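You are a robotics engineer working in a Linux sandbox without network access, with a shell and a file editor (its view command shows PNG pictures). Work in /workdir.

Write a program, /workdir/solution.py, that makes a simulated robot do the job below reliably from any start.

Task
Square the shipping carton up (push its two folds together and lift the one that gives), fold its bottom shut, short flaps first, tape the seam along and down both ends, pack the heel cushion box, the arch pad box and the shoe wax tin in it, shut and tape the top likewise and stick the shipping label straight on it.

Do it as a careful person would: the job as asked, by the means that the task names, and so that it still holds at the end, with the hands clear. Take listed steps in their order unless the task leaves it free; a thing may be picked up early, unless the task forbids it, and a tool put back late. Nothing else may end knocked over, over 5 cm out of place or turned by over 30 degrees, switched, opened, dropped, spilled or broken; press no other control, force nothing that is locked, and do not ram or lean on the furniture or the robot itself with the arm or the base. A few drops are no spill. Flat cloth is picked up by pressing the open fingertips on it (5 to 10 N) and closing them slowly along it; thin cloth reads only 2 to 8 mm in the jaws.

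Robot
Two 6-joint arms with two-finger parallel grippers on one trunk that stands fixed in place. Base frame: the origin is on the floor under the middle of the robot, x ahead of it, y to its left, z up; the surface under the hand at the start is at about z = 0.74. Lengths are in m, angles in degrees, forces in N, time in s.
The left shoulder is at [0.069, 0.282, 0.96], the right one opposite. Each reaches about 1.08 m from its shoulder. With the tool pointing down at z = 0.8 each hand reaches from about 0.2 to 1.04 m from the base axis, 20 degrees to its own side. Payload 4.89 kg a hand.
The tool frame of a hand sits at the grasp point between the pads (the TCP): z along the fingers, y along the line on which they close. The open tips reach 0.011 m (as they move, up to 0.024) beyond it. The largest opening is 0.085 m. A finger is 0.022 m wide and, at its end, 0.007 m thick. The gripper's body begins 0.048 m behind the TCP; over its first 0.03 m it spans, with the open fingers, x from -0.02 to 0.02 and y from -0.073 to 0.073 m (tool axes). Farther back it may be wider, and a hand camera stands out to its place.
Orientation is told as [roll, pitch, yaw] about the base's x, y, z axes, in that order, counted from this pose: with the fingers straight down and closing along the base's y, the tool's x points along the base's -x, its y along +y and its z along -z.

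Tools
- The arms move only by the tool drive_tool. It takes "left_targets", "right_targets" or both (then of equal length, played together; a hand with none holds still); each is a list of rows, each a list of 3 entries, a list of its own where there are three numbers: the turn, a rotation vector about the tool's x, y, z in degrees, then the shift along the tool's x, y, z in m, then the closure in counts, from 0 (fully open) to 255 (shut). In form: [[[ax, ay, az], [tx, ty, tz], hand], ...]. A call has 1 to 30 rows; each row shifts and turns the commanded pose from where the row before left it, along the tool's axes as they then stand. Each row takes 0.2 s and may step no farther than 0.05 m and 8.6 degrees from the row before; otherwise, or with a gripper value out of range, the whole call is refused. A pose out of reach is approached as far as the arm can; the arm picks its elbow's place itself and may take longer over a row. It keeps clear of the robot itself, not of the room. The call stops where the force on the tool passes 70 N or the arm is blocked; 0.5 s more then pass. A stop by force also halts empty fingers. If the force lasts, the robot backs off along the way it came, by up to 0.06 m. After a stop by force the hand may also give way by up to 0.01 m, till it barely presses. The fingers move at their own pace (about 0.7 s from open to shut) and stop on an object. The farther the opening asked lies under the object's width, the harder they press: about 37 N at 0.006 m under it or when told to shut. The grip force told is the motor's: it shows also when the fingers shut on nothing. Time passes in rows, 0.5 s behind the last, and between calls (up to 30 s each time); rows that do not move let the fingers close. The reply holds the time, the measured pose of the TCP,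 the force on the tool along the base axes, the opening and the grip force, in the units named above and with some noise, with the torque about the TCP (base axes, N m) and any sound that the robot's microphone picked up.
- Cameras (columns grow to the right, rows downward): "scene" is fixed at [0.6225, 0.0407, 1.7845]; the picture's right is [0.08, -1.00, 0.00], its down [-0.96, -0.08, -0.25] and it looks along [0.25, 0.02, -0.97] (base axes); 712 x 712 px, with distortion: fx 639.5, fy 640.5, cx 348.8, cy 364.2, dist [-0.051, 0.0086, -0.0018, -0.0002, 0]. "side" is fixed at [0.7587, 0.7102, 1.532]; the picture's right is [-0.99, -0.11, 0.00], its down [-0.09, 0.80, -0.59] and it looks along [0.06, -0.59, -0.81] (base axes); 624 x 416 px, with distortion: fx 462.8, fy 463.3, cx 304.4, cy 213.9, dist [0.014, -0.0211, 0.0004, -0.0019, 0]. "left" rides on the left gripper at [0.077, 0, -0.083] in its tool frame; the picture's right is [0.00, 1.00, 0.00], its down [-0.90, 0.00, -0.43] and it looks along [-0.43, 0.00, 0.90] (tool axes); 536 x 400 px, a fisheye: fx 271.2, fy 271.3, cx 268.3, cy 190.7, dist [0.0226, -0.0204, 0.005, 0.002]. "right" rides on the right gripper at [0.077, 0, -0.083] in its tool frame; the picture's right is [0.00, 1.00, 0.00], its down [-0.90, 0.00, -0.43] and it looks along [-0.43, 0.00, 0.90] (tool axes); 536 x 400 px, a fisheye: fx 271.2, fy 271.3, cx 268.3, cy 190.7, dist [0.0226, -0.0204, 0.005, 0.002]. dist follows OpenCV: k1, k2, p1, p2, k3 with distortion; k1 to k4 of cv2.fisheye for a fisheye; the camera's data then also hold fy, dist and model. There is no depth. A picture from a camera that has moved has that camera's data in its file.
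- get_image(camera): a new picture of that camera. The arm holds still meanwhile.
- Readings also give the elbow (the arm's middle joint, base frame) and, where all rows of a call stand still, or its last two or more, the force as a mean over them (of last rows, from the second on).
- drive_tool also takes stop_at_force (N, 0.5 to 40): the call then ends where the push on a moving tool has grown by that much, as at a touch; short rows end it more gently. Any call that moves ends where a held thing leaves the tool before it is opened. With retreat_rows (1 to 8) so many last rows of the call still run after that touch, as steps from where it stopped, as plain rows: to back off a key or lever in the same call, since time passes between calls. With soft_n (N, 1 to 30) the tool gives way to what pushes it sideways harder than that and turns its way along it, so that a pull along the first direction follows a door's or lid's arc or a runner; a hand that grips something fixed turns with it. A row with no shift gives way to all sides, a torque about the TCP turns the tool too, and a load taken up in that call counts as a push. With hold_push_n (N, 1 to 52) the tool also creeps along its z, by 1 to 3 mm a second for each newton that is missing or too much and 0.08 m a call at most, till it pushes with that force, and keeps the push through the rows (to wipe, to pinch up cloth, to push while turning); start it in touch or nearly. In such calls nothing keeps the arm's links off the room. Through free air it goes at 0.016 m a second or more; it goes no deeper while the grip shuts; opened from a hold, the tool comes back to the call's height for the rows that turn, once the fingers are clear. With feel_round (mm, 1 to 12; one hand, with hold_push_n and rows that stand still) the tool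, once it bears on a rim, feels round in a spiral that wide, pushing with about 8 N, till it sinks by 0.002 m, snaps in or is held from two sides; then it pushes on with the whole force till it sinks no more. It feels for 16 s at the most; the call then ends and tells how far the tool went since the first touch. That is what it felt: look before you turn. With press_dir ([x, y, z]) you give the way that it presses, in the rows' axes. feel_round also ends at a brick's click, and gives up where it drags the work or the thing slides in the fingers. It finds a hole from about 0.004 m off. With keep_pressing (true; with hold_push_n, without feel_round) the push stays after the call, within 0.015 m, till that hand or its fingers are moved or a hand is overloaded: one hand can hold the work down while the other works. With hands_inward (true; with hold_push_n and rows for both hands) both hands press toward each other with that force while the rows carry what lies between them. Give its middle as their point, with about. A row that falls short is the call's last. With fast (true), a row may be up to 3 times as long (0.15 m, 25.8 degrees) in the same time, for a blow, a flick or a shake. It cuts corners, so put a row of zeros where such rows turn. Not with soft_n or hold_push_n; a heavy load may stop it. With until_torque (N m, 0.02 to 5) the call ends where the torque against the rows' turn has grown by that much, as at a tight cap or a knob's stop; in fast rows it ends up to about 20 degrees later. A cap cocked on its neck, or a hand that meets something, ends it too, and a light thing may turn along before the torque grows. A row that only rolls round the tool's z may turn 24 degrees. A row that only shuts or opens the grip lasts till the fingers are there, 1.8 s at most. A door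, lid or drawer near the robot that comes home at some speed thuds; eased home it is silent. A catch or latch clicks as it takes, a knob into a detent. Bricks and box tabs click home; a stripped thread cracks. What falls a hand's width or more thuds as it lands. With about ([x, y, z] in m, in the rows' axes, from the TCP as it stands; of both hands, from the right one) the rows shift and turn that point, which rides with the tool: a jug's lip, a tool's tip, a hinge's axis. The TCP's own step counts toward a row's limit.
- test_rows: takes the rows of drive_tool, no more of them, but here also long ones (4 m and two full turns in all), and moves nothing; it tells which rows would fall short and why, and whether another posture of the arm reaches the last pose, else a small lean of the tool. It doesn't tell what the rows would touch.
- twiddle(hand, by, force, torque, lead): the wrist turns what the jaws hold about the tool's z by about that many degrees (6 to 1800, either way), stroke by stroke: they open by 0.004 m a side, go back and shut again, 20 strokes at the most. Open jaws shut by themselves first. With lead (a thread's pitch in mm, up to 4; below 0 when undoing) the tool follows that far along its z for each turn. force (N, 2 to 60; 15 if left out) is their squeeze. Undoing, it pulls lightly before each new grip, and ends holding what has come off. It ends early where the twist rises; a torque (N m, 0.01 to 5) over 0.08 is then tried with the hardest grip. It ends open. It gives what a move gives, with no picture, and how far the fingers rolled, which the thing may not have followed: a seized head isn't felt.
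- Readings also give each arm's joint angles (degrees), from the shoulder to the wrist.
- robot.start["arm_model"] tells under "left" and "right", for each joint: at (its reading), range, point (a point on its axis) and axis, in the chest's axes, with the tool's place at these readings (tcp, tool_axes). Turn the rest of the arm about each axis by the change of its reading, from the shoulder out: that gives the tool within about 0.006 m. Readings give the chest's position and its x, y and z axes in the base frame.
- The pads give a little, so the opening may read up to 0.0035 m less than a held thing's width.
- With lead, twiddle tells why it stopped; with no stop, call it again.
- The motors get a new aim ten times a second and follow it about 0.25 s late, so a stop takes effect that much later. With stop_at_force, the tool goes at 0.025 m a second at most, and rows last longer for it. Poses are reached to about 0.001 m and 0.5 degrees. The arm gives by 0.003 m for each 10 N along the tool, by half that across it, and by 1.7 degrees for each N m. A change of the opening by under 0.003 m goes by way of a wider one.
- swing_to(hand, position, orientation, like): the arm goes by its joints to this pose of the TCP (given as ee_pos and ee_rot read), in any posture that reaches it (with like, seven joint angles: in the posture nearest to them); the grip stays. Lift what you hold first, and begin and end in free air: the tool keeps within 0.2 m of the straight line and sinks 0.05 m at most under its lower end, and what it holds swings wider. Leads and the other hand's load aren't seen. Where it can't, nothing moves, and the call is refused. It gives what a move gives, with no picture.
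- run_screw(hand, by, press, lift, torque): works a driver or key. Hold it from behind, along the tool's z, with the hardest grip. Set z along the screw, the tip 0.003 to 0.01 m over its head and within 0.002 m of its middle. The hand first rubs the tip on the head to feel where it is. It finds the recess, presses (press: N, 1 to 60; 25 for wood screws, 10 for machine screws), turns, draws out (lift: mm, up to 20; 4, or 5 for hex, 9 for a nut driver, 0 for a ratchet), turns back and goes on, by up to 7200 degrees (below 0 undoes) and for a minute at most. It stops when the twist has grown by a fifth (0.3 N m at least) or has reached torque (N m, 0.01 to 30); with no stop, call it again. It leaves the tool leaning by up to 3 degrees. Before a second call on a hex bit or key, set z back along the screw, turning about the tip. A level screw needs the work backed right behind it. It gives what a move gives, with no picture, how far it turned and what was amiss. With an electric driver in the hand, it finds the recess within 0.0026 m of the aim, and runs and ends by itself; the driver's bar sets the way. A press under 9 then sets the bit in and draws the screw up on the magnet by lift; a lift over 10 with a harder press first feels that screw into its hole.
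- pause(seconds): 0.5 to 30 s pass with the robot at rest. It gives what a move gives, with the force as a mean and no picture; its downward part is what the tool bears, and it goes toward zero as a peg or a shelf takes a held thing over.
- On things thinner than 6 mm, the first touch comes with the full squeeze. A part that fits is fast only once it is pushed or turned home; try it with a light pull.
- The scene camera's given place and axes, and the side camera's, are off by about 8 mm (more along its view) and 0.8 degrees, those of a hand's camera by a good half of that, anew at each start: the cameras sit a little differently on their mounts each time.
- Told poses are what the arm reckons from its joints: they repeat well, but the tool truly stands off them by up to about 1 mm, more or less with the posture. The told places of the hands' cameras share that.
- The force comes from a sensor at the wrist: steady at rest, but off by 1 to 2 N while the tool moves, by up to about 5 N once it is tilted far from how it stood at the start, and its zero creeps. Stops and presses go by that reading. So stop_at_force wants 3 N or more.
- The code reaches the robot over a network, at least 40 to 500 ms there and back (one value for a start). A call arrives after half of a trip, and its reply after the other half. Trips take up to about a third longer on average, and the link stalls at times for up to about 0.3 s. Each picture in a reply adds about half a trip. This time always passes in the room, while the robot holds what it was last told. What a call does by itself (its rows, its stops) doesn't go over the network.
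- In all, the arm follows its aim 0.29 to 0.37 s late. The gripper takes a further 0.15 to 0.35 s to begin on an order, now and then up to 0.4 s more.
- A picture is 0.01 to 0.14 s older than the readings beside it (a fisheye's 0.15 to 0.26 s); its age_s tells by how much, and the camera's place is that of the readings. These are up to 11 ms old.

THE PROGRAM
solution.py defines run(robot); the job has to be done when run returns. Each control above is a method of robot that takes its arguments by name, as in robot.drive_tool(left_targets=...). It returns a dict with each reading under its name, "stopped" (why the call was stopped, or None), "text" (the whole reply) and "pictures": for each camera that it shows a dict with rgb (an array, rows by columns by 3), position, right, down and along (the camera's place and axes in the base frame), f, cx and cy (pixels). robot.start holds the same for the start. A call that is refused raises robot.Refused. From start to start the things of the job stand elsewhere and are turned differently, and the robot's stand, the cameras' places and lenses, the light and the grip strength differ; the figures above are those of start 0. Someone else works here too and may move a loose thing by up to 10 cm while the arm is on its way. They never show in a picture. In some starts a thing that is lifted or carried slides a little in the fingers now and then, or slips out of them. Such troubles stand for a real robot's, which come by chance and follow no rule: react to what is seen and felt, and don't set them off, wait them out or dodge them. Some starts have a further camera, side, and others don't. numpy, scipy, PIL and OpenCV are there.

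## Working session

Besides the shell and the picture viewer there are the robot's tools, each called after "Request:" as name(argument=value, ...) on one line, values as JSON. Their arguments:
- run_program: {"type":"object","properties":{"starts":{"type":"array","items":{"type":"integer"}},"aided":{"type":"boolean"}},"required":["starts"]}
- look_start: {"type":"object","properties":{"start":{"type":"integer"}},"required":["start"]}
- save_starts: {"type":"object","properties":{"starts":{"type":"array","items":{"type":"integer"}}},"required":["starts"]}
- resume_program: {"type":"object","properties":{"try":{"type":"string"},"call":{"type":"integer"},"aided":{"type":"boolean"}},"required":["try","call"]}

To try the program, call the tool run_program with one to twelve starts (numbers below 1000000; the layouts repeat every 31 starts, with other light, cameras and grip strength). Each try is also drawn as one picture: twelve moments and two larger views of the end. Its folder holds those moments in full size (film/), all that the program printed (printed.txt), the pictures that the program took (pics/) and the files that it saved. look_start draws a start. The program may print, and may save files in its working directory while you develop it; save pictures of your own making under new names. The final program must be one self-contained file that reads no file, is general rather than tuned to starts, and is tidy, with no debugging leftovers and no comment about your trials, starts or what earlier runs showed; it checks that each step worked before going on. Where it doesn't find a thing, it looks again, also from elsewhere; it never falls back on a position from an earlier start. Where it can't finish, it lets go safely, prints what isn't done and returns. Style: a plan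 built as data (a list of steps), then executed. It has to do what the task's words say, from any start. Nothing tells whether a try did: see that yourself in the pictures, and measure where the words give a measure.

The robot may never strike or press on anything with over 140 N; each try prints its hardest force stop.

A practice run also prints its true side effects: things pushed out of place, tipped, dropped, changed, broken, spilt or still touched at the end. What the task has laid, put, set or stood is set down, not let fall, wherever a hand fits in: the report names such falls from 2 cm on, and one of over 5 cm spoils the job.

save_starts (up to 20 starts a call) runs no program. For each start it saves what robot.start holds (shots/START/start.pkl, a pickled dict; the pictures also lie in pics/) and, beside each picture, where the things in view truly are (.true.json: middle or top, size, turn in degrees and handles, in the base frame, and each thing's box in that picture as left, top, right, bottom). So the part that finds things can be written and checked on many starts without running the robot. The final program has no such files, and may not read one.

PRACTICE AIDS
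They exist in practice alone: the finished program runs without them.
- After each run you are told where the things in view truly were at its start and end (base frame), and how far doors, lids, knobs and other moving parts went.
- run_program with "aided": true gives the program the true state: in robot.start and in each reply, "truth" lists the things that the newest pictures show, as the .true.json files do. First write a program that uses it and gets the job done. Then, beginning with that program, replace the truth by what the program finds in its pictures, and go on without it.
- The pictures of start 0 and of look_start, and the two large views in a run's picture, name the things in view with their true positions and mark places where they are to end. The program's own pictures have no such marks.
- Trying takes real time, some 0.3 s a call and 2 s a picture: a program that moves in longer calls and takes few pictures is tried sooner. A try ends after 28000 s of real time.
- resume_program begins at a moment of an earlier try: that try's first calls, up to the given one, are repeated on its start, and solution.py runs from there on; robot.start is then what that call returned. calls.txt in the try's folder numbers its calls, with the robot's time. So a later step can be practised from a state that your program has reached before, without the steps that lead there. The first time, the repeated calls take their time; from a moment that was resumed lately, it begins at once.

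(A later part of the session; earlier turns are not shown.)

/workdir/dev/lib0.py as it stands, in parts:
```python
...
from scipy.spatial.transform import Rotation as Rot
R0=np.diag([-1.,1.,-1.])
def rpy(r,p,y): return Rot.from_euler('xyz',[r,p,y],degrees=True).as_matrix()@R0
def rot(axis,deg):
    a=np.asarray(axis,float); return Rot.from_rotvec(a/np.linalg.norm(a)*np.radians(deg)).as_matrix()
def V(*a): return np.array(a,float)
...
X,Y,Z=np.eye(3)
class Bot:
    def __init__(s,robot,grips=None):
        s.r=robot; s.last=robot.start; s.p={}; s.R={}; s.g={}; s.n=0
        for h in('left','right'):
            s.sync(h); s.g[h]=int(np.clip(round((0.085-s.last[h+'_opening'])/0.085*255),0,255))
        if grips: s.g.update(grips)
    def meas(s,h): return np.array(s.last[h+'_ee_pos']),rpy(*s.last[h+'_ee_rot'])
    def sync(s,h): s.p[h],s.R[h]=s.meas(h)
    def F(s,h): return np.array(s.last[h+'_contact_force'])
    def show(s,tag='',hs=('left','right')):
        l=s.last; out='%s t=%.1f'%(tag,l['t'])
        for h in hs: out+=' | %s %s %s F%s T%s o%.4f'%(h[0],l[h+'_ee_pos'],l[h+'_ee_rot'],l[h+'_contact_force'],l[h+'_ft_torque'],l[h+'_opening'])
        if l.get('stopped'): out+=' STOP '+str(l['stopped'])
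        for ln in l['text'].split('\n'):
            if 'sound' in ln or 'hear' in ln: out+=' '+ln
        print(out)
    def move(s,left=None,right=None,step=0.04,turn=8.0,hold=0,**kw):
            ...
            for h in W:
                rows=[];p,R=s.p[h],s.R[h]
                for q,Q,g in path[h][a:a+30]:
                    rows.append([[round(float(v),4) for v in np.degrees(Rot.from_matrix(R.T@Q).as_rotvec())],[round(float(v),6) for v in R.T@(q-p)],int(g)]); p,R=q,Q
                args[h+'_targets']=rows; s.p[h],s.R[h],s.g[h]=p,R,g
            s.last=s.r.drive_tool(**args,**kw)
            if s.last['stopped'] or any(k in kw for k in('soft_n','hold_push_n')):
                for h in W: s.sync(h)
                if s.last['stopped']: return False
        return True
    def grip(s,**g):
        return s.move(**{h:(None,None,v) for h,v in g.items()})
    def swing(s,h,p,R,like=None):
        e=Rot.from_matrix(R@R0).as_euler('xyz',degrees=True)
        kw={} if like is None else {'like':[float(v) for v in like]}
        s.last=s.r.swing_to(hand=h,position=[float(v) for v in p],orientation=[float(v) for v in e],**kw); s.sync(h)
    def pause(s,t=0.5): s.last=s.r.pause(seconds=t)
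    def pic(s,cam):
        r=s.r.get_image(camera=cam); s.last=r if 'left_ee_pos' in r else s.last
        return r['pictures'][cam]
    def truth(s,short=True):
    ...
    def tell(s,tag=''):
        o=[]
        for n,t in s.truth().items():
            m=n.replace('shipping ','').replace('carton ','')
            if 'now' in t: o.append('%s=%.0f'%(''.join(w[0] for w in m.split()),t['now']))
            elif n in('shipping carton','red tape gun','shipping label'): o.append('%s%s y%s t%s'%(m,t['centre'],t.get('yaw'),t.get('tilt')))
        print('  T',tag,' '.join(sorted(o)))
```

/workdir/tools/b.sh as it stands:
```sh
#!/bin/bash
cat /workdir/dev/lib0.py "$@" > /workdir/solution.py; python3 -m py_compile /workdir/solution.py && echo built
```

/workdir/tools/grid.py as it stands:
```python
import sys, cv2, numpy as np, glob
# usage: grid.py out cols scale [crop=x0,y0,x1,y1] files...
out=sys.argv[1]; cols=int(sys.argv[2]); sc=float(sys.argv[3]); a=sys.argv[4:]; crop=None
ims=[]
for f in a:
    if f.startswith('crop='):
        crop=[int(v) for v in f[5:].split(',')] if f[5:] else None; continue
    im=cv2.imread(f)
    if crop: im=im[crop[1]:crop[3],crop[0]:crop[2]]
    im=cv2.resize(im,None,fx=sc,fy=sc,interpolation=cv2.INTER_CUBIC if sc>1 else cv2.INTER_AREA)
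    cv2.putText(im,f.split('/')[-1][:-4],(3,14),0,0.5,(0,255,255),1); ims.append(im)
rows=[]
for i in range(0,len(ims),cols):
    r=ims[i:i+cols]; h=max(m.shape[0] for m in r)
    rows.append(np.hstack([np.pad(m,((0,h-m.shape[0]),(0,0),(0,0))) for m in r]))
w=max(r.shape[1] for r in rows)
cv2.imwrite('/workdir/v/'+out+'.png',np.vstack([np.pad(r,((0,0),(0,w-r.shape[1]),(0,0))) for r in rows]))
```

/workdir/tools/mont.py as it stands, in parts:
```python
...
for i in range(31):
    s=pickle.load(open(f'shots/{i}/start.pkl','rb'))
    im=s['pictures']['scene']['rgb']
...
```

View /workdir/v/a.png

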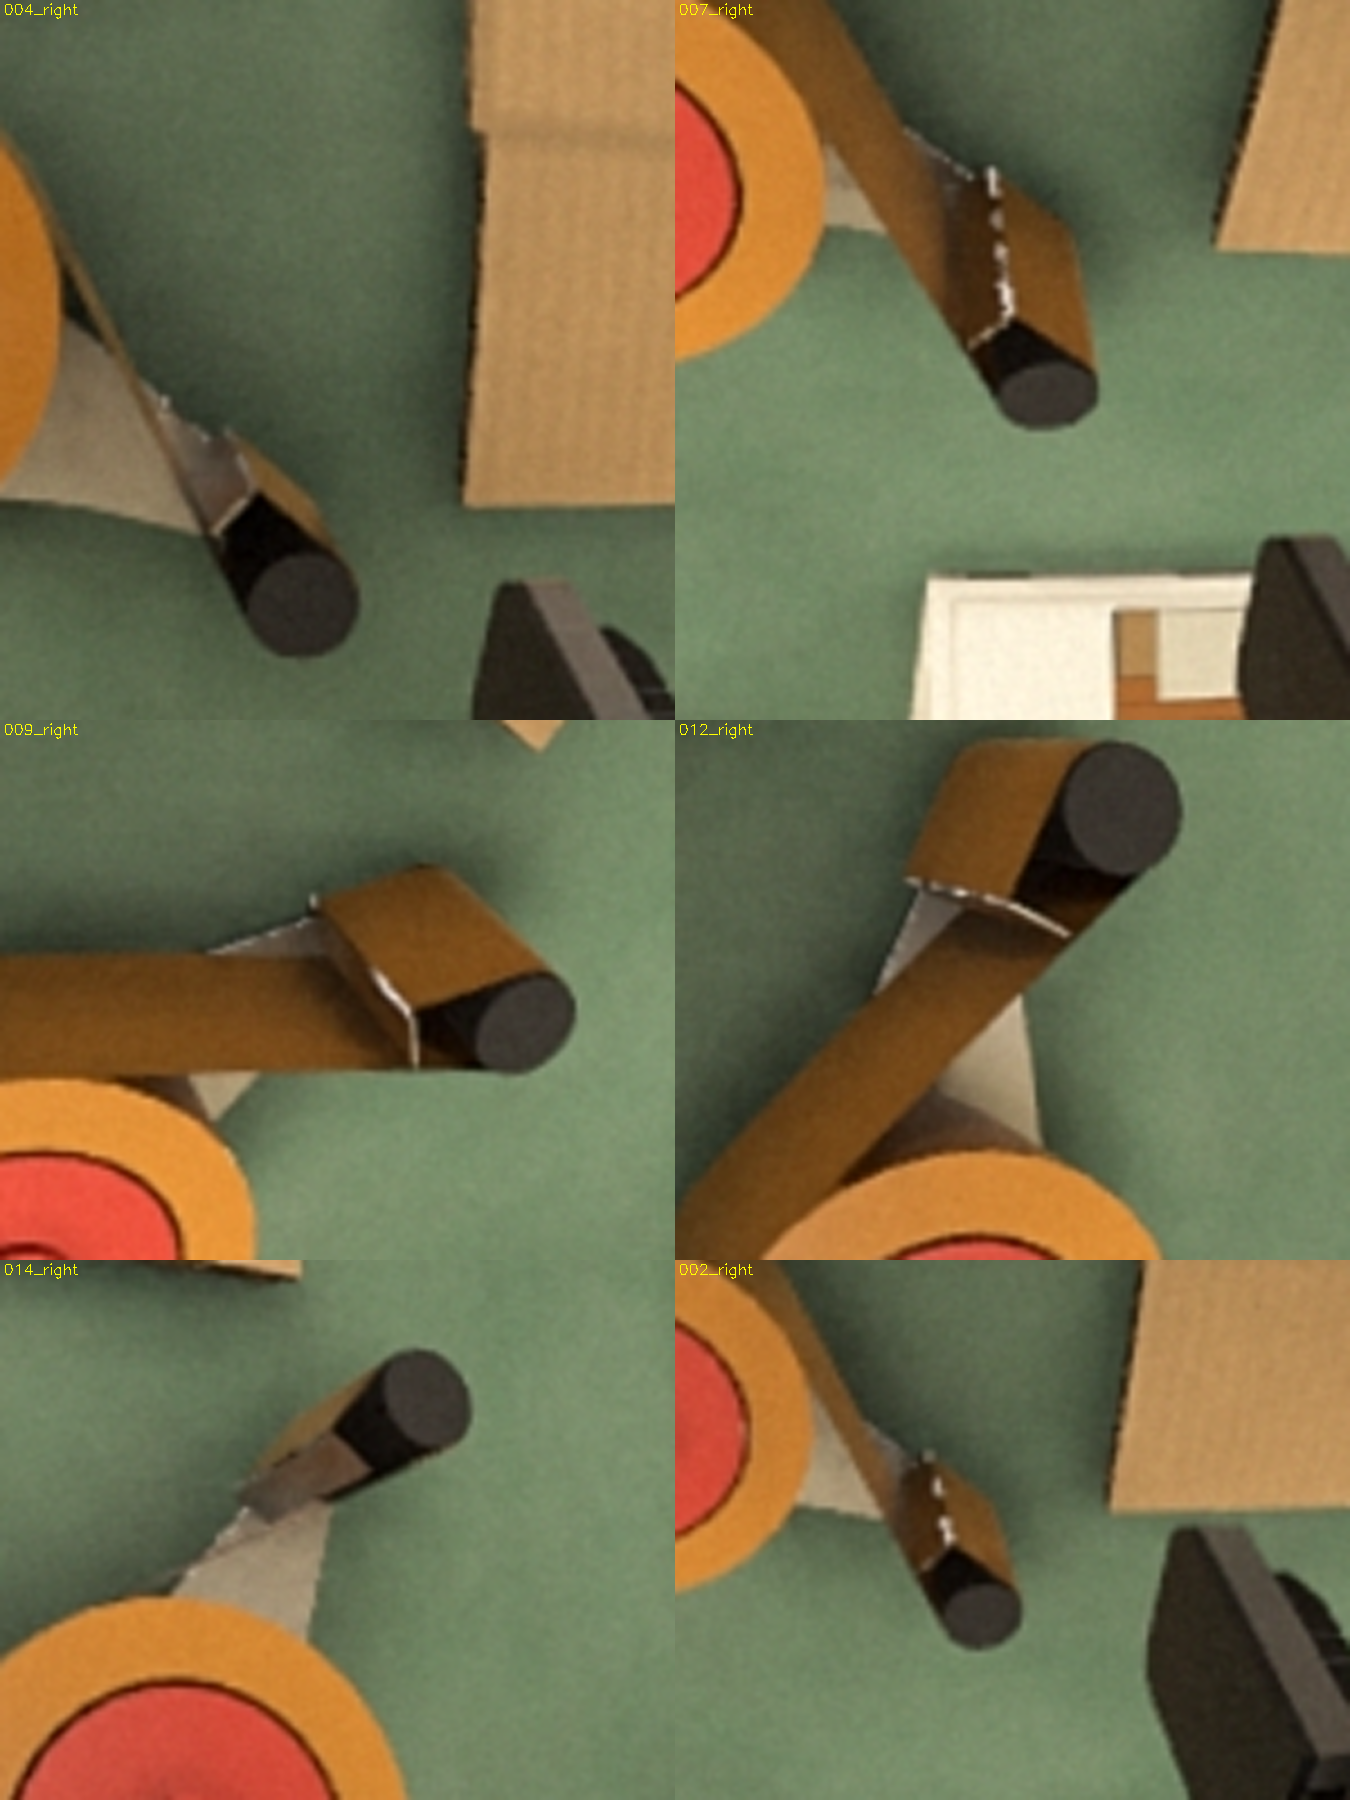

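```bash
cd /workdir; cat > tools/cam.py <<'EOF'
import numpy as np, cv2, json
class Cam:
    def __init__(s,d):
        if isinstance(d,str):
            f=d; d=json.load(open(f[:-4]+'.json')); d['rgb']=cv2.imread(f)[...,::-1].copy()
        s.d=d; s.rgb=d['rgb']; s.p=np.array(d['position'],float); s.R=np.array([d['right'],d['down'],d['along']],float)
        s.K=np.array([[d['f'],0,d['cx']],[0,d.get('fy',d['f']),d['cy']],[0,0,1.]]); s.D=np.array(d.get('dist',[0,0,0,0,0]),float); s.fish=d.get('model')=='fisheye'
    def proj(s,P):
        P=np.asarray(P,float); q=(P-s.p)@s.R.T; x,y,z=q[...,0],q[...,1],q[...,2]; k=s.D
        if s.fish:
            r=np.hypot(x,y)+1e-12; t=np.arctan2(r,z); td=t*(1+k[0]*t**2+k[1]*t**4+k[2]*t**6+k[3]*t**8); u,v=x/r*td,y/r*td
        else:
            x,y=x/z,y/z; r2=x*x+y*y; f=1+k[0]*r2+k[1]*r2**2+k[4]*r2**3
            u=x*f+2*k[2]*x*y+k[3]*(r2+2*x*x); v=y*f+k[2]*(r2+2*y*y)+2*k[3]*x*y
        return np.stack([u*s.K[0,0]+s.K[0,2],v*s.K[1,1]+s.K[1,2]],-1)
    def ray(s,uv):
        uv=np.asarray(uv,float).reshape(-1,1,2)
        n=(cv2.fisheye.undistortPoints(uv,s.K,s.D) if s.fish else cv2.undistortPoints(uv,s.K,s.D)).reshape(-1,2)
        d=np.c_[n,np.ones(len(n))]@s.R; return d/np.linalg.norm(d,axis=1,keepdims=True)
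    def onz(s,uv,z):
        d=s.ray(uv); return s.p+d*((z-s.p[2])/d[:,2])[:,None]
    def ortho(s,z,x0,x1,y0,y1,res):
        xs=np.arange(x1,x0,-res); ys=np.arange(y1,y0,-res); G=np.stack(np.meshgrid(xs,ys,indexing='ij')+(np.full((len(xs),len(ys)),z),),-1)
        uv=s.proj(G).astype(np.float32); return cv2.remap(s.rgb,uv[...,0],uv[...,1],cv2.INTER_CUBIC)
def tri(obs):
    A=np.zeros((3,3)); b=np.zeros(3)
    for c,uv in obs:
        d=c.ray(uv)[0]; M=np.eye(3)-np.outer(d,d); A+=M; b+=M@c.p
    P=np.linalg.solve(A,b); return P,[np.round(c.proj(P)-uv,1).tolist() for c,uv in obs]
EOF
cat > /tmp/t.py <<'EOF'
import sys; sys.path.insert(0,'tools')
from cam import *
np.set_printoptions(precision=4,suppress=True)
C={n:Cam(f'runs/003_start2/pics/{n:03d}_right.png') for n in (2,4,7,9,12,14)}
off={4:(250,100,0,0),7:(230,110,675,0),9:(270,50,0,720),12:(270,0,675,720),14:(270,60,0,1260),2:(250,170,675,1260)}
def o(n,x,y):
    a=off[n]; return C[n],np.array([a[0]+(x-a[2]+.5)/4.5-.5,a[1]+(y-a[3]+.5)/4.5-.5])
print('roller top',tri([o(4,303,604),o(7,1048,394),o(9,526,1022),o(12,1122,808),o(14,428,1405),o(2,983,1616)]))
print('blade tip top',tri([o(4,254,492),o(7,1012,316),o(9,414,1012),o(12,1008,903),o(14,335,1432),o(2,950,1545)]))
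print('blade root top',tri([o(4,216,536),o(7,970,346),o(9,417,1066),o(12,1070,936),o(14,370,1470),o(2,925,1572)]))
print('blade tip bot',tri([o(4,228,432),o(7,991,170),o(9,314,897),o(12,908,879),o(2,926,1452)]))
ims=[]
for n in (4,14):
    im=C[n].ortho(0.796,0.80,0.98,-0.58,-0.22,0.0004)
    for x in np.arange(0.80,0.98,0.02): cv2.line(im,(0,int((0.98-x)/0.0004)),(20,int((0.98-x)/0.0004)),(255,255,0),1); cv2.putText(im,'%.2f'%x,(22,int((0.98-x)/0.0004)+4),0,0.4,(255,255,0))
    for y in np.arange(-0.58,-0.22,0.02): cv2.line(im,(int((-0.22-y)/0.0004),0),(int((-0.22-y)/0.0004),20),(255,255,0),1);cv2.putText(im,'%.2f'%y,(int((-0.22-y)/0.0004)-18,32),0,0.35,(255,255,0))
    ims.append(im)
cv2.imwrite('v/a.png',np.vstack(ims)[...,::-1])
import pickle
ims=[]
for i in (2,9,16,18,24,26,13,29):
    s=pickle.load(open(f'shots/{i}/start.pkl','rb'))
    im=Cam(s['pictures']['scene']).ortho(0.74,0.5,1.35,-0.75,0.75,0.0025)
    for x in np.arange(0.5,1.35,0.1): cv2.line(im,(0,int((1.35-x)/0.0025)),(600,int((1.35-x)/0.0025)),(255,255,0),1) if abs(x-0.6)<.01 or abs(x-1)<.01 else None
    cv2.line(im,(300,0),(300,400),(255,255,0),1); cv2.putText(im,str(i),(5,20),0,0.7,(255,0,0),2)
    ims.append(im)
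cv2.imwrite('v/b.png',np.vstack([np.hstack(ims[i:i+2]) for i in (0,2,4,6)])[...,::-1])
EOF
python3 /tmp/t.py
```

```text
roller top (array([ 0.9334, -0.2656,  0.7935]), [[-0.1, 1.9], [-0.1, 0.5], [-1.6, 0.3], [-2.5, 0.1], [-1.4, 0.7], [1.3, 1.5]])
blade tip top (array([ 0.9091, -0.2763,  0.7932]), [[0.3, 1.5], [-0.3, 0.7], [-1.8, 0.3], [-1.5, -0.0], [-1.9, 1.7], [2.0, 1.6]])
blade root top (array([ 0.917 , -0.2841,  0.7949]), [[-0.1, 0.8], [0.3, 1.1], [-1.2, -0.2], [-2.8, -0.2], [-1.0, 1.6], [0.9, 1.8]])
blade tip bot (array([ 0.9103, -0.2768,  0.742 ]), [[-0.9, 1.6], [-0.7, -0.4], [-1.9, 0.3], [-3.1, -0.1], [1.6, 2.0]])
```

View /workdir/v/a.png

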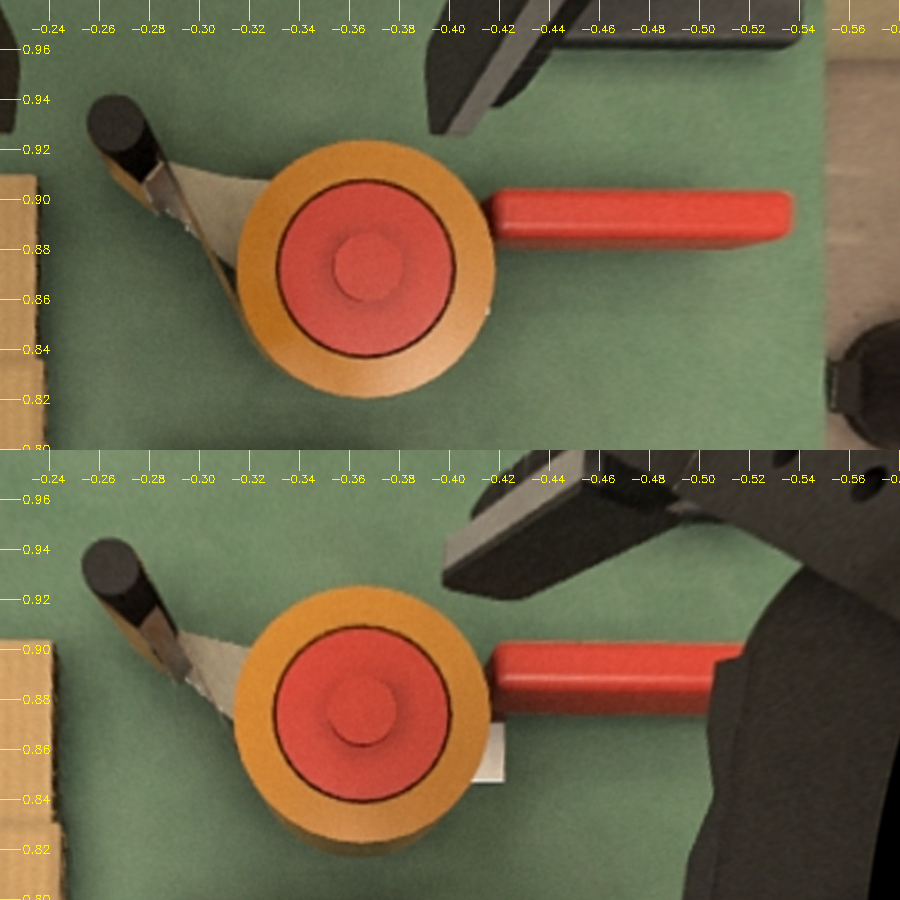

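View /workdir/v/b.png

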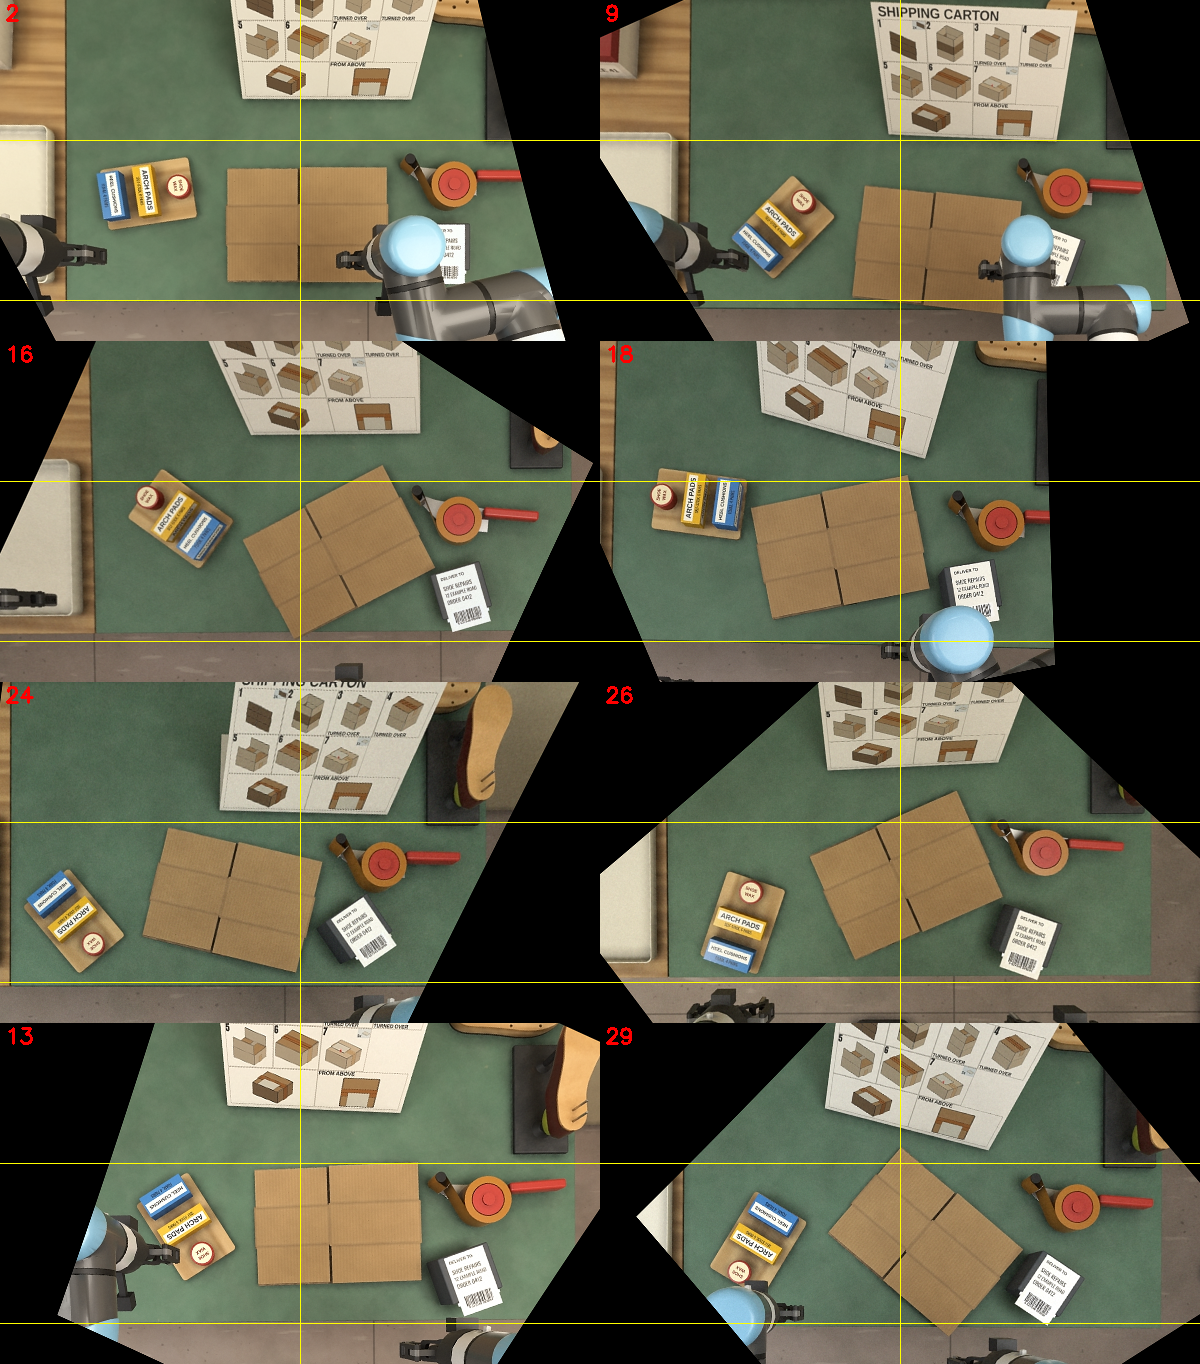

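```bash
cd /workdir; python3 - <<'EOF'
s=open('dev/lib0.py').read()
s=s.replace("""                if s.last['stopped']: return False
""","""                if s.last['stopped']: return False
            for h in W:
                p,R=s.meas(h)
                if np.linalg.norm(p-s.p[h])>0.02 or Rot.from_matrix(R.T@s.R[h]).magnitude()>0.1:
                    print('SHORT',h,s.p[h].round(3),p,[l for l in s.last['text'].split('\\n') if not l.startswith(('left_','right_','chest','t:','right joints','left joints'))]); s.sync(h); return False
""")
s+='''
def tiplen(o): return 0.024-0.057*(1-np.sqrt(1-((o/2-0.005)/0.057)**2))
def at(tip,R,g=255,o=None):
    o=0.085*(1-g/255) if o is None else o
    return (np.asarray(tip,float)-R[:,2]*tiplen(o),R,g)
'''
open('dev/lib0.py','w').write(s)
EOF
cat > dev/e2.py <<'EOF'
def run(robot):
    b=Bot(robot)
    RL=rpy(-35,0,0); RR=rpy(12,0,0)
    cx=0.788; yl=0.182; yr=-0.222
    b.move(left=at(V(cx,yl+0.02,0.85),RL),right=at(V(cx,yr-0.02,0.85),RR),hold=2)
    b.move(left=at(V(cx,yl+0.02,0.76),RL),right=at(V(cx,yr-0.02,0.76),RR))
    b.move(left=at(V(cx,yl+0.02,0.73),RL),stop_at_force=4); b.show('touchL',['left'])
    b.move(right=at(V(cx,yr-0.02,0.73),RR),stop_at_force=4); b.show('touchR',['right'])
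    b.move(left=(b.p['left']+Z*0.002,None),right=(b.p['right']+Z*0.002,None)); b.show()
    b.move(left=(b.p['left']-Y*0.015,None)); b.show('L',['left']); b.tell()
    b.move(right=(b.p['right']+Y*0.04,None),stop_at_force=8); b.show('R'); b.tell()
    b.pic('side'); b.tell(); b.pic('left'); b.pic('right')
    p0=b.p['right'].copy(); th0=np.radians(2)
    for th in (5,10,20,35,50,70,90):
        t=np.radians(th)
        d=V(0,-0.18*(np.cos(t)-np.cos(th0)),0.18*(np.sin(t)-np.sin(th0)))
        d[2]-=min(0.025,0.0005*(th-2))
        b.move(right=(p0+d,rpy(12+th*0.4,0,0)),step=0.01); b.show(th); b.tell()
        if th in(10,50,90): b.pic('side'); b.tell()
    b.pic('scene'); b.tell()
    b.move(right=(b.p['right']-Y*0.06+Z*0.05,None),step=0.01); b.pic('side'); b.show(); b.tell()
    b.pause(5); b.pic('side'); b.tell()
EOF
tools/b.sh dev/e2.py
```

```text
built
```

Request:
run_program(starts=[2], aided=true)

```text
start 2: the program ran to its end; ended at 34 s after 25 calls; force stops 0; side effects: none; picture: runs/004_start2/film.png
truly, at the start (base frame, m): shipping carton middle [0.788, 0.07, 0.742], turned -90.0 degrees; heel cushion box middle [0.853, 0.449, 0.767], turned -171.0 degrees; shipping carton inside top [0.743, 0.07, 0.833], turned -90.0 degrees; arch pad box middle [0.865, 0.37, 0.764], turned -171.0 degrees; shoe wax tin middle [0.877, 0.292, 0.761], turned -171.0 degrees; shipping label middle [0.709, -0.34, 0.815], turned -90.0 degrees; shipping carton back bottom flap middle [0.692, -0.11, 0.752], turned to 0.0 degrees (shut 90.0, open 0.0); shipping carton right bottom flap middle [0.696, -0.13, 0.745], turned to -0.0 degrees (shut 90.0, open 0.0); shipping carton back wall middle [0.788, -0.11, 0.752], turned to 178.0 degrees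 (shut 90.0, open 0.0); shipping carton right wall middle [0.788, -0.13, 0.745], turned to 2.0 degrees (shut 90.0, open 0.0); label feeder middle [0.723, -0.34, 0.777], turned -90.0 degrees; shipping carton back top flap middle [0.884, -0.11, 0.752], turned to 0.0 degrees (shut 90.0, open 0.0); shipping carton right top flap middle [0.88, -0.13, 0.745], turned to -0.0 degrees (shut 90.0, open 0.0); shipping carton front bottom flap middle [0.692, 0.07, 0.742], turned to 0.0 degrees (shut 90.0, open 0.0); shipping carton left bottom flap middle [0.696, 0.09, 0.749], turned to 0.0 degrees (shut 90.0, open 0.0); shipping carton left wall middle [0.788, 0.09, 0.749], turned to 2.0 degrees (shut 90.0, open 0.0)
truly, at the end (base frame, m): shipping carton middle [0.788, 0.07, 0.742], turned -90.0 degrees; heel cushion box middle [0.853, 0.449, 0.767], turned -171.0 degrees; shipping carton inside top [0.743, 0.07, 0.833], turned -90.0 degrees; arch pad box middle [0.865, 0.37, 0.764], turned -171.0 degrees; shoe wax tin middle [0.877, 0.292, 0.761], turned -171.0 degrees; shipping label middle [0.709, -0.34, 0.815], turned -90.0 degrees; shipping carton left wall middle [0.788, 0.09, 0.749], turned to 2.0 degrees (shut 90.0, open 0.0); shipping carton left bottom flap middle [0.696, 0.09, 0.749], turned to 0.0 degrees (shut 90.0, open 0.0); shipping carton left top flap middle [0.88, 0.09, 0.749], turned to 0.0 degrees (shut 90.0, open 0.0); shipping carton front bottom flap middle [0.692, 0.07, 0.742], turned to 0.0 degrees (shut 90.0, open 0.0); shipping carton front top flap middle [0.884, 0.07, 0.742], turned to 0.0 degrees (shut 90.0, open 0.0); order board middle [0.865, 0.372, 0.744], turned -171.0 degrees; shipping carton back wall middle [0.788, -0.11, 0.752],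 turned to 178.0 degrees (shut 90.0, open 0.0); shipping carton right wall middle [0.788, -0.13, 0.745], turned to 2.0 degrees (shut 90.0, open 0.0); shipping carton back top flap middle [0.884, -0.11, 0.752], turned to 0.0 degrees (shut 90.0, open 0.0); shipping carton back bottom flap middle [0.692, -0.11, 0.752], turned to 0.0 degrees (shut 90.0, open 0.0)
truly, parts that move: shipping carton back bottom flap turns from 90 (shut) to 0 (open) degrees: 0 at the start, 0 to 0 on the way, 0 at the end; shipping carton right bottom flap turns from 90 (shut) to 0 (open) degrees: -0 at the start, -0 to -0 on the way, -0 at the end; shipping carton back wall turns from 90 (shut) to 0 (open) degrees: 178 at the start, 178 to 178 on the way, 178 at the end; shipping carton right wall turns from 90 (shut) to 0 (open) degrees: 2 at the start, 2 to 2 on the way, 2 at the end; shipping carton back top flap turns from 90 (shut) to 0 (open) degrees: 0 at the start, 0 to 0 on the way, 0 at the end; shipping carton right top flap turns from 90 (shut) to 0 (open) degrees: -0 at the start, -0 to -0 on the way, -0 at the end; shipping carton front bottom flap turns from 90 (shut) to 0 (open) degrees: 0 at the start, 0 to 0 on the way, 0 at the end; shipping carton left bottom flap turns from 90 (shut) to 0 (open) degrees: 0 at the start, 0 to 0 on the way, 0 at the end
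.1] F[-1.2, -2.0, 2.8] T[0.45, -0.14, 0.08] o0.0000 | r [0.7888, -0.1965, 0.846] [20.3, 0.2, -0.1] F[-1.3, 0.1, -0.1] T[0.01, -0.17, -0.07] o0.0000
  T  bbf=0 btf=0 bw=178 carton[0.788, 0.07, 0.742] y-90.0 t0 fbf=0 label[0.709, -0.34, 0.815] y-90.0 t0 lbf=0 ltf=0 lw=2 rbf=-0 rtf=-0 rw=2
35 t=18.6 | l [0.7878, 0.2008, 0.7642] [-35.1, 0.0, 0.1] F[-1.2, -1.8, 2.5] T[0.42, -0.14, 0.1] o0.0000 | r [0.7893, -0.1756, 0.8804] [26.1, 0.0, -0.1] F[-0.8, -0.3, -0.6] T[0.11, -0.1, -0.04] o0.0000
  T  btf=0 bw=178 carton[0.788, 0.07, 0.742] y-90.0 t0 fbf=0 ftf=0 label[0.709, -0.34, 0.815] y-90.0 t0 lbf=0 ltf=0 lw=2 rbf=-0 rtf=-0 rw=2
50 t=20.5 | l [0.7879, 0.2008, 0.7642] [-35.1, 0.0, 0.1] F[-1.3, -1.7, 2.8] T[0.42, -0.16, 0.11] o0.0000 | r [0.7894, -0.1435, 0.9077] [32.2, 0.3, -0.1] F[-1.4, 0.3, -1.5] T[0.13, -0.18, -0.09] o0.0000
  T  bbf=0 btf=0 bw=178 carton[0.788, 0.07, 0.742] y-90.0 t0 fbf=0 ftf=0 label[0.709, -0.34, 0.815] y-90.0 t0 lbf=0 ltf=0 lw=2 rtf=-0 rw=2
  T  bbf=0 btf=0 bw=178 carton[0.788, 0.07, 0.742] y-90.0 t0 fbf=0 ftf=0 label[0.709, -0.34, 0.815] y-90.0 t0 lbf=0 ltf=0 lw=2 rtf=-0 rw=2
70 t=23.0 | l [0.7879, 0.2008, 0.7642] [-35.1, 0.0, 0.1] F[-0.8, -1.7, 1.8] T[0.35, -0.09, 0.06] o0.0000 | r [0.789, -0.0903, 0.9378] [40.0, -0.1, -0.1] F[-1.0, -0.3, -1.1] T[0.18, -0.1, -0.06] o0.0000
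  T  bbf=0 btf=0 bw=178 carton[0.788, 0.07, 0.742] y-90.0 t0 fbf=0 ftf=0 label[0.709, -0.34, 0.815] y-90.0 t0 lbf=0 ltf=0 lw=2 rw=2
90 t=25.3 | l [0.7878, 0.2009, 0.7643] [-35.1, 0.0, 0.1] F[-1.1, -1.5, 2.2] T[0.36, -0.11, 0.07] o0.0000 | r [0.7888, -0.0288, 0.949] [48.3, 0.3, 0.0] F[-1.2, 0.4, -0.8] T[0.11, -0.1, -0.07] o0.0000
  T  bbf=0 btf=0 bw=178 carton[0.788, 0.07, 0.742] y-90.0 t0 fbf=0 ftf=0 label[0.709, -0.34, 0.815] y-90.0 t0 lbf=0 ltf=0 lw=2 rw=2
  T  bbf=0 btf=0 bw=178 carton[0.788, 0.07, 0.742] y-90.0 t0 fbf=0 ftf=0 label[0.709, -0.34, 0.815] y-90.0 t0 lbf=0 ltf=0 lw=2 rw=2
  T  bbf=0 btf=0 bw=178 carton[0.788, 0.07, 0.742] y-90.0 t0 fbf=0 ftf=0 label[0.709, -0.34, 0.815] y-90.0 t0 lbf=0 ltf=0 lw=2 rw=2
 t=28.2 | l [0.7878, 0.2007, 0.7642] [-35.1, 0.0, 0.1] F[-1.3, -2.3, 2.8] T[0.48, -0.14, 0.09] o0.0000 | r [0.789, -0.0893, 0.9987] [48.4, 0.3, 0.0] F[-1.9, 0.7, -1.3] T[0.14, -0.14, -0.15] o0.0000
  T  bbf=0 btf=0 bw=178 carton[0.788, 0.07, 0.742] y-90.0 t0 fbf=0 ftf=0 label[0.709, -0.34, 0.815] y-90.0 t0 lbf=0 ltf=0 lw=2 rw=2
  T  bbf=0 btf=0 bw=178 carton[0.788, 0.07, 0.742] y-90.0 t0 fbf=0 ftf=0 label[0.709, -0.34, 0.815] y-90.0 t0 lbf=0 ltf=0 lw=2 rw=2
```

```bash
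cd /workdir; grep -v "  T " runs/004_start2/printed.txt | head -8 | cut -c1-330; ls runs/004_start2/pics/*.png | xargs -n1 basename | tr '\n' ' '; python3 tools/grid.py a 2 1 $(ls runs/004_start2/pics/*.png | grep -v 000_ | head -4)
```

```text
touchL t=6.2 | l [0.7875, 0.2156, 0.7622] [-35.3, 0.1, 0.0] F[-2.7, -2.5, 5.9] T[0.33, -0.06, 0.02] o0.0000 STOP stopped in row 1 (left hand): the force on the tool changed by as much as was asked; the commanded pose now lies on the row's line, as far along as the tool got
touchR t=7.3 | r [0.7889, -0.2469, 0.7973] [10.1, -0.2, -0.2] F[-1.2, 0.9, 2.8] T[-0.12, -0.03, -0.03] o0.0000 STOP stopped in row 1 (right hand): the force on the tool changed by as much as was asked; the commanded pose now lies on the row's line, as far along as the tool got
 t=8.4 | l [0.7874, 0.2159, 0.7641] [-35.1, 0.1, 0.1] F[-0.6, -1.6, 2.3] T[0.37, -0.06, 0.04] o0.0000 | r [0.7889, -0.2476, 0.799] [10.3, -0.2, -0.1] F[-0.7, 0.2, -0.7] T[0.01, -0.07, -0.02] o0.0000
L t=9.5 | l [0.7879, 0.2009, 0.7643] [-35.1, 0.0, 0.1] F[-0.9, -1.4, 2.5] T[0.36, -0.1, 0.07] o0.0000
R t=11.9 | l [0.7879, 0.2008, 0.7642] [-35.1, 0.0, 0.1] F[-0.5, -1.8, 2.5] T[0.41, -0.06, 0.04] o0.0000 | r [0.7888, -0.2078, 0.7997] [10.3, -0.2, -0.1] F[-1.1, -1.1, -0.5] T[0.18, -0.13, -0.02] o0.0000
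5 t=13.7 | l [0.7878, 0.2008, 0.7642] [-35.1, 0.0, 0.1] F[-1.2, -1.5, 2.6] T[0.36, -0.13, 0.09] o0.0000 | r [0.7895, -0.2072, 0.8079] [14.1, 0.2, -0.1] F[-0.5, 0.5, -0.9] T[-0.01, -0.07, -0.02] o0.0000
10 t=15.0 | l [0.7879, 0.2008, 0.7642] [-35.1, 0.0, 0.1] F[-0.6, -1.5, 2.8] T[0.39, -0.07, 0.04] o0.0000 | r [0.789, -0.2046, 0.8204] [16.2, 0.1, -0.1] F[-0.7, -0.1, -0.9] T[0.1, -0.09, -0.02] o0.0000
20 t=16.7 | l [0.7879, 0.2007, 0.7642] [-35.1, 0.0, 0.1] F[-1.2, -2.0, 2.8] T[0.45, -0.14, 0.08] o0.0000 | r [0.7888, -0.1965, 0.846] [20.3, 0.2, -0.1] F[-1.3, 0.1, -0.1] T[0.01, -0.17, -0.07] o0.0000
000_left.png 000_right.png 000_scene.png 000_side.png 010_side.png 011_left.png 012_right.png 015_side.png 020_side.png 024_side.png 025_scene.png 027_side.png 030_side.png 
```

View /workdir/v/a.png

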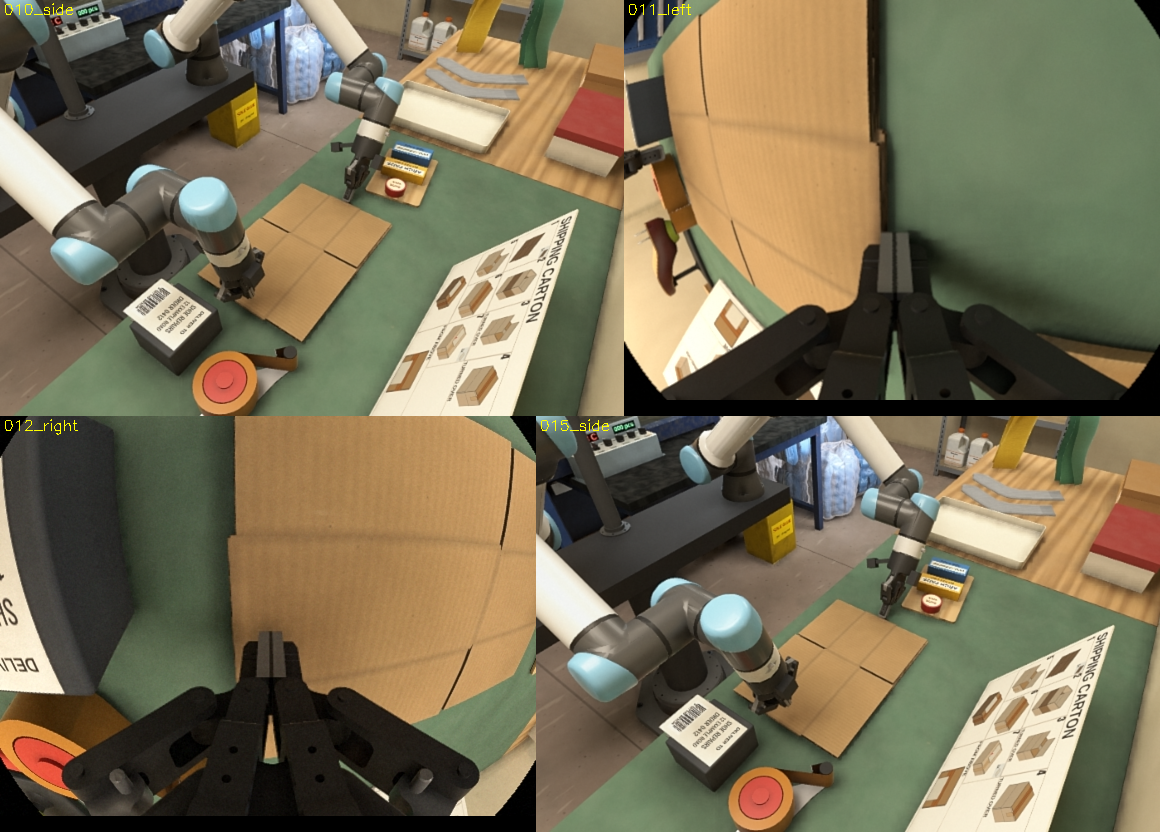

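```bash
cd /workdir; python3 - <<'EOF'
s=open('dev/lib0.py').read()
s=s.replace("R0=np.diag","""_log=open('log.txt','w')
def print(*a): _log.write(' '.join(str(v) for v in a)+'\\n'); _log.flush()
R0=np.diag""",1)
s=s.replace("out+=' STOP '+str(l['stopped'])","out+=' STOP '+str(l['stopped'])[:70]")
s=s.replace("""out+=' | %s %s %s F%s T%s o%.4f'%(h[0],l[h+'_ee_pos'],l[h+'_ee_rot'],l[h+'_contact_force'],l[h+'_ft_torque'],l[h+'_opening'])""",
"""out+=' |%s %s F%s o%.1f'%(h[0],' '.join('%.1f'%(v*1000) for v in l[h+'_ee_pos']),' '.join('%.1f'%v for v in l[h+'_contact_force']),l[h+'_opening']*1000)""")
s=s.replace("""            if 'now' in t: o.append(""","""            if 'now' in t and abs(t['now'])<0.6: pass
            elif 'now' in t: o.append(""")
s=s.replace("elif n in('shipping carton','red tape gun','shipping label'): o.append('%s%s y%s t%s'%(m,t['centre'],t.get('yaw'),t.get('tilt')))","elif n in s.watch: o.append('%s%s y%s t%s'%(m,t['centre'],t.get('yaw'),t.get('tilt')))")
s=s.replace("class Bot:","class Bot:\n    watch=('shipping carton',)")
open('dev/lib0.py','w').write(s)
EOF
cat > dev/e2.py <<'EOF'
def run(robot):
    b=Bot(robot)
    RL=rpy(-35,0,0); RR=lambda a: rot(X,a)@rpy(0,0,-90)
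    cx=0.788; yl=0.182; yr=-0.222
    b.move(left=at(V(cx,yl+0.02,0.85),RL),right=at(V(cx,yr-0.02,0.85),RR(10),100),hold=2)
    b.move(left=at(V(cx,yl+0.02,0.746),RL),right=at(V(cx,yr-0.02,0.7435),RR(10),100))
    b.move(left=(b.p['left']-Y*0.011,None)); b.show('L',['left']); b.tell()
    b.move(right=(b.p['right']+Y*0.04,None),stop_at_force=8); b.show('R'); b.tell()
    b.pic('side'); b.tell(); b.pic('right')
    p0=b.p['right']+b.R['right'][:,2]*tiplen(0.052); th0=np.radians(2)
    for th in (5,10,20,35,50,70,90):
        t=np.radians(th)
        d=V(0,-0.18*(np.cos(t)-np.cos(th0)),0.18*(np.sin(t)-np.sin(th0)))
        d[2]-=min(0.02,0.0003*(th-2))
        b.move(right=at(p0+d,RR(10+th*0.4),100),step=0.01); b.show(th); b.tell()
        if th in(10,50,90): b.pic('side')
    b.pic('scene'); b.tell()
    b.move(right=(b.p['right']-Y*0.08+Z*0.0,None),step=0.01); b.pic('side'); b.show(); b.tell()
    b.pause(5); b.pic('side'); b.tell()
EOF
tools/b.sh dev/e2.py
```

```text
built
```

Request:
run_program(starts=[2], aided=true)

```text
start 2: the program ran to its end; ended at 31 s after 21 calls; force stops 0; side effects: order carton left is still touched; picture: runs/005_start2/film.png
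truly, at the start (base frame, m): shipping carton middle [0.788, 0.07, 0.742], turned -90.0 degrees; heel cushion box middle [0.853, 0.449, 0.767], turned -171.0 degrees; shipping carton inside top [0.743, 0.07, 0.833], turned -90.0 degrees; arch pad box middle [0.865, 0.37, 0.764], turned -171.0 degrees; shoe wax tin middle [0.877, 0.292, 0.761], turned -171.0 degrees; shipping label middle [0.709, -0.34, 0.815], turned -90.0 degrees; shipping carton back bottom flap middle [0.692, -0.11, 0.752], turned to 0.0 degrees (shut 90.0, open 0.0); shipping carton right bottom flap middle [0.696, -0.13, 0.745], turned to -0.0 degrees (shut 90.0, open 0.0); shipping carton back wall middle [0.788, -0.11, 0.752], turned to 178.0 degrees (shut 90.0, open 0.0); shipping carton right wall middle [0.788, -0.13, 0.745], turned to 2.0 degrees (shut 90.0, open 0.0); label feeder middle [0.723, -0.34, 0.777], turned -90.0 degrees; shipping carton back top flap middle [0.884, -0.11, 0.752], turned to 0.0 degrees (shut 90.0, open 0.0); shipping carton right top flap middle [0.88, -0.13, 0.745], turned to -0.0 degrees (shut 90.0, open 0.0); shipping carton front bottom flap middle [0.692, 0.07, 0.742], turned to 0.0 degrees (shut 90.0, open 0.0); shipping carton left bottom flap middle [0.696, 0.09, 0.749], turned to 0.0 degrees (shut 90.0, open 0.0); shipping carton left wall middle [0.788, 0.09, 0.749], turned to 2.0 degrees (shut 90.0, open 0.0)
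truly, at the end (base frame, m): shipping carton middle [0.789, 0.083, 0.742], turned -90.0 degrees; heel cushion box middle [0.853, 0.449, 0.767], turned -171.0 degrees; shipping carton inside top [0.744, 0.083, 0.833], turned -90.0 degrees; arch pad box middle [0.865, 0.37, 0.764], turned -171.0 degrees; shoe wax tin middle [0.877, 0.292, 0.761], turned -171.0 degrees; shipping label middle [0.709, -0.34, 0.815], turned -90.0 degrees; shipping carton left wall middle [0.789, 0.103, 0.749], turned to 2.0 degrees (shut 90.0, open 0.0); shipping carton left bottom flap middle [0.696, 0.103, 0.749], turned to 0.0 degrees (shut 90.0, open 0.0); shipping carton left top flap middle [0.881, 0.103, 0.749], turned to 0.0 degrees (shut 90.0, open 0.0); shipping carton front bottom flap middle [0.692, 0.083, 0.742], turned to 0.0 degrees (shut 90.0, open 0.0); shipping carton front top flap middle [0.885, 0.083, 0.742], turned to 0.0 degrees (shut 90.0, open 0.0); shipping carton back wall middle [0.788, -0.097, 0.752], turned to 178.0 degrees (shut 90.0, open 0.0); shipping carton right wall middle [0.788, -0.117, 0.745], turned to 2.0 degrees (shut 90.0, open 0.0); order board middle [0.865, 0.372, 0.744], turned -171.0 degrees; shipping carton back bottom flap middle [0.692, -0.097, 0.752], turned to 0.0 degrees (shut 90.0, open 0.0); shipping carton back top flap middle [0.885, -0.097, 0.752], turned to 0.0 degrees (shut 90.0, open 0.0)
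truly, parts that move: shipping carton back bottom flap turns from 90 (shut) to 0 (open) degrees: 0 at the start, 0 to 0 on the way, 0 at the end; shipping carton right bottom flap turns from 90 (shut) to 0 (open) degrees: -0 at the start, -0 to -0 on the way, -0 at the end; shipping carton back wall turns from 90 (shut) to 0 (open) degrees: 178 at the start, 178 to 178 on the way, 178 at the end; shipping carton right wall turns from 90 (shut) to 0 (open) degrees: 2 at the start, 2 to 2 on the way, 2 at the end; shipping carton back top flap turns from 90 (shut) to 0 (open) degrees: 0 at the start, 0 to 0 on the way, 0 at the end; shipping carton right top flap turns from 90 (shut) to 0 (open) degrees: -0 at the start, -0 to -0 on the way, -0 at the end; shipping carton front bottom flap turns from 90 (shut) to 0 (open) degrees: 0 at the start, 0 to 0 on the way, 0 at the end; shipping carton left bottom flap turns from 90 (shut) to 0 (open) degrees: 0 at the start, 0 to 0 on the way, 0 at the end
```

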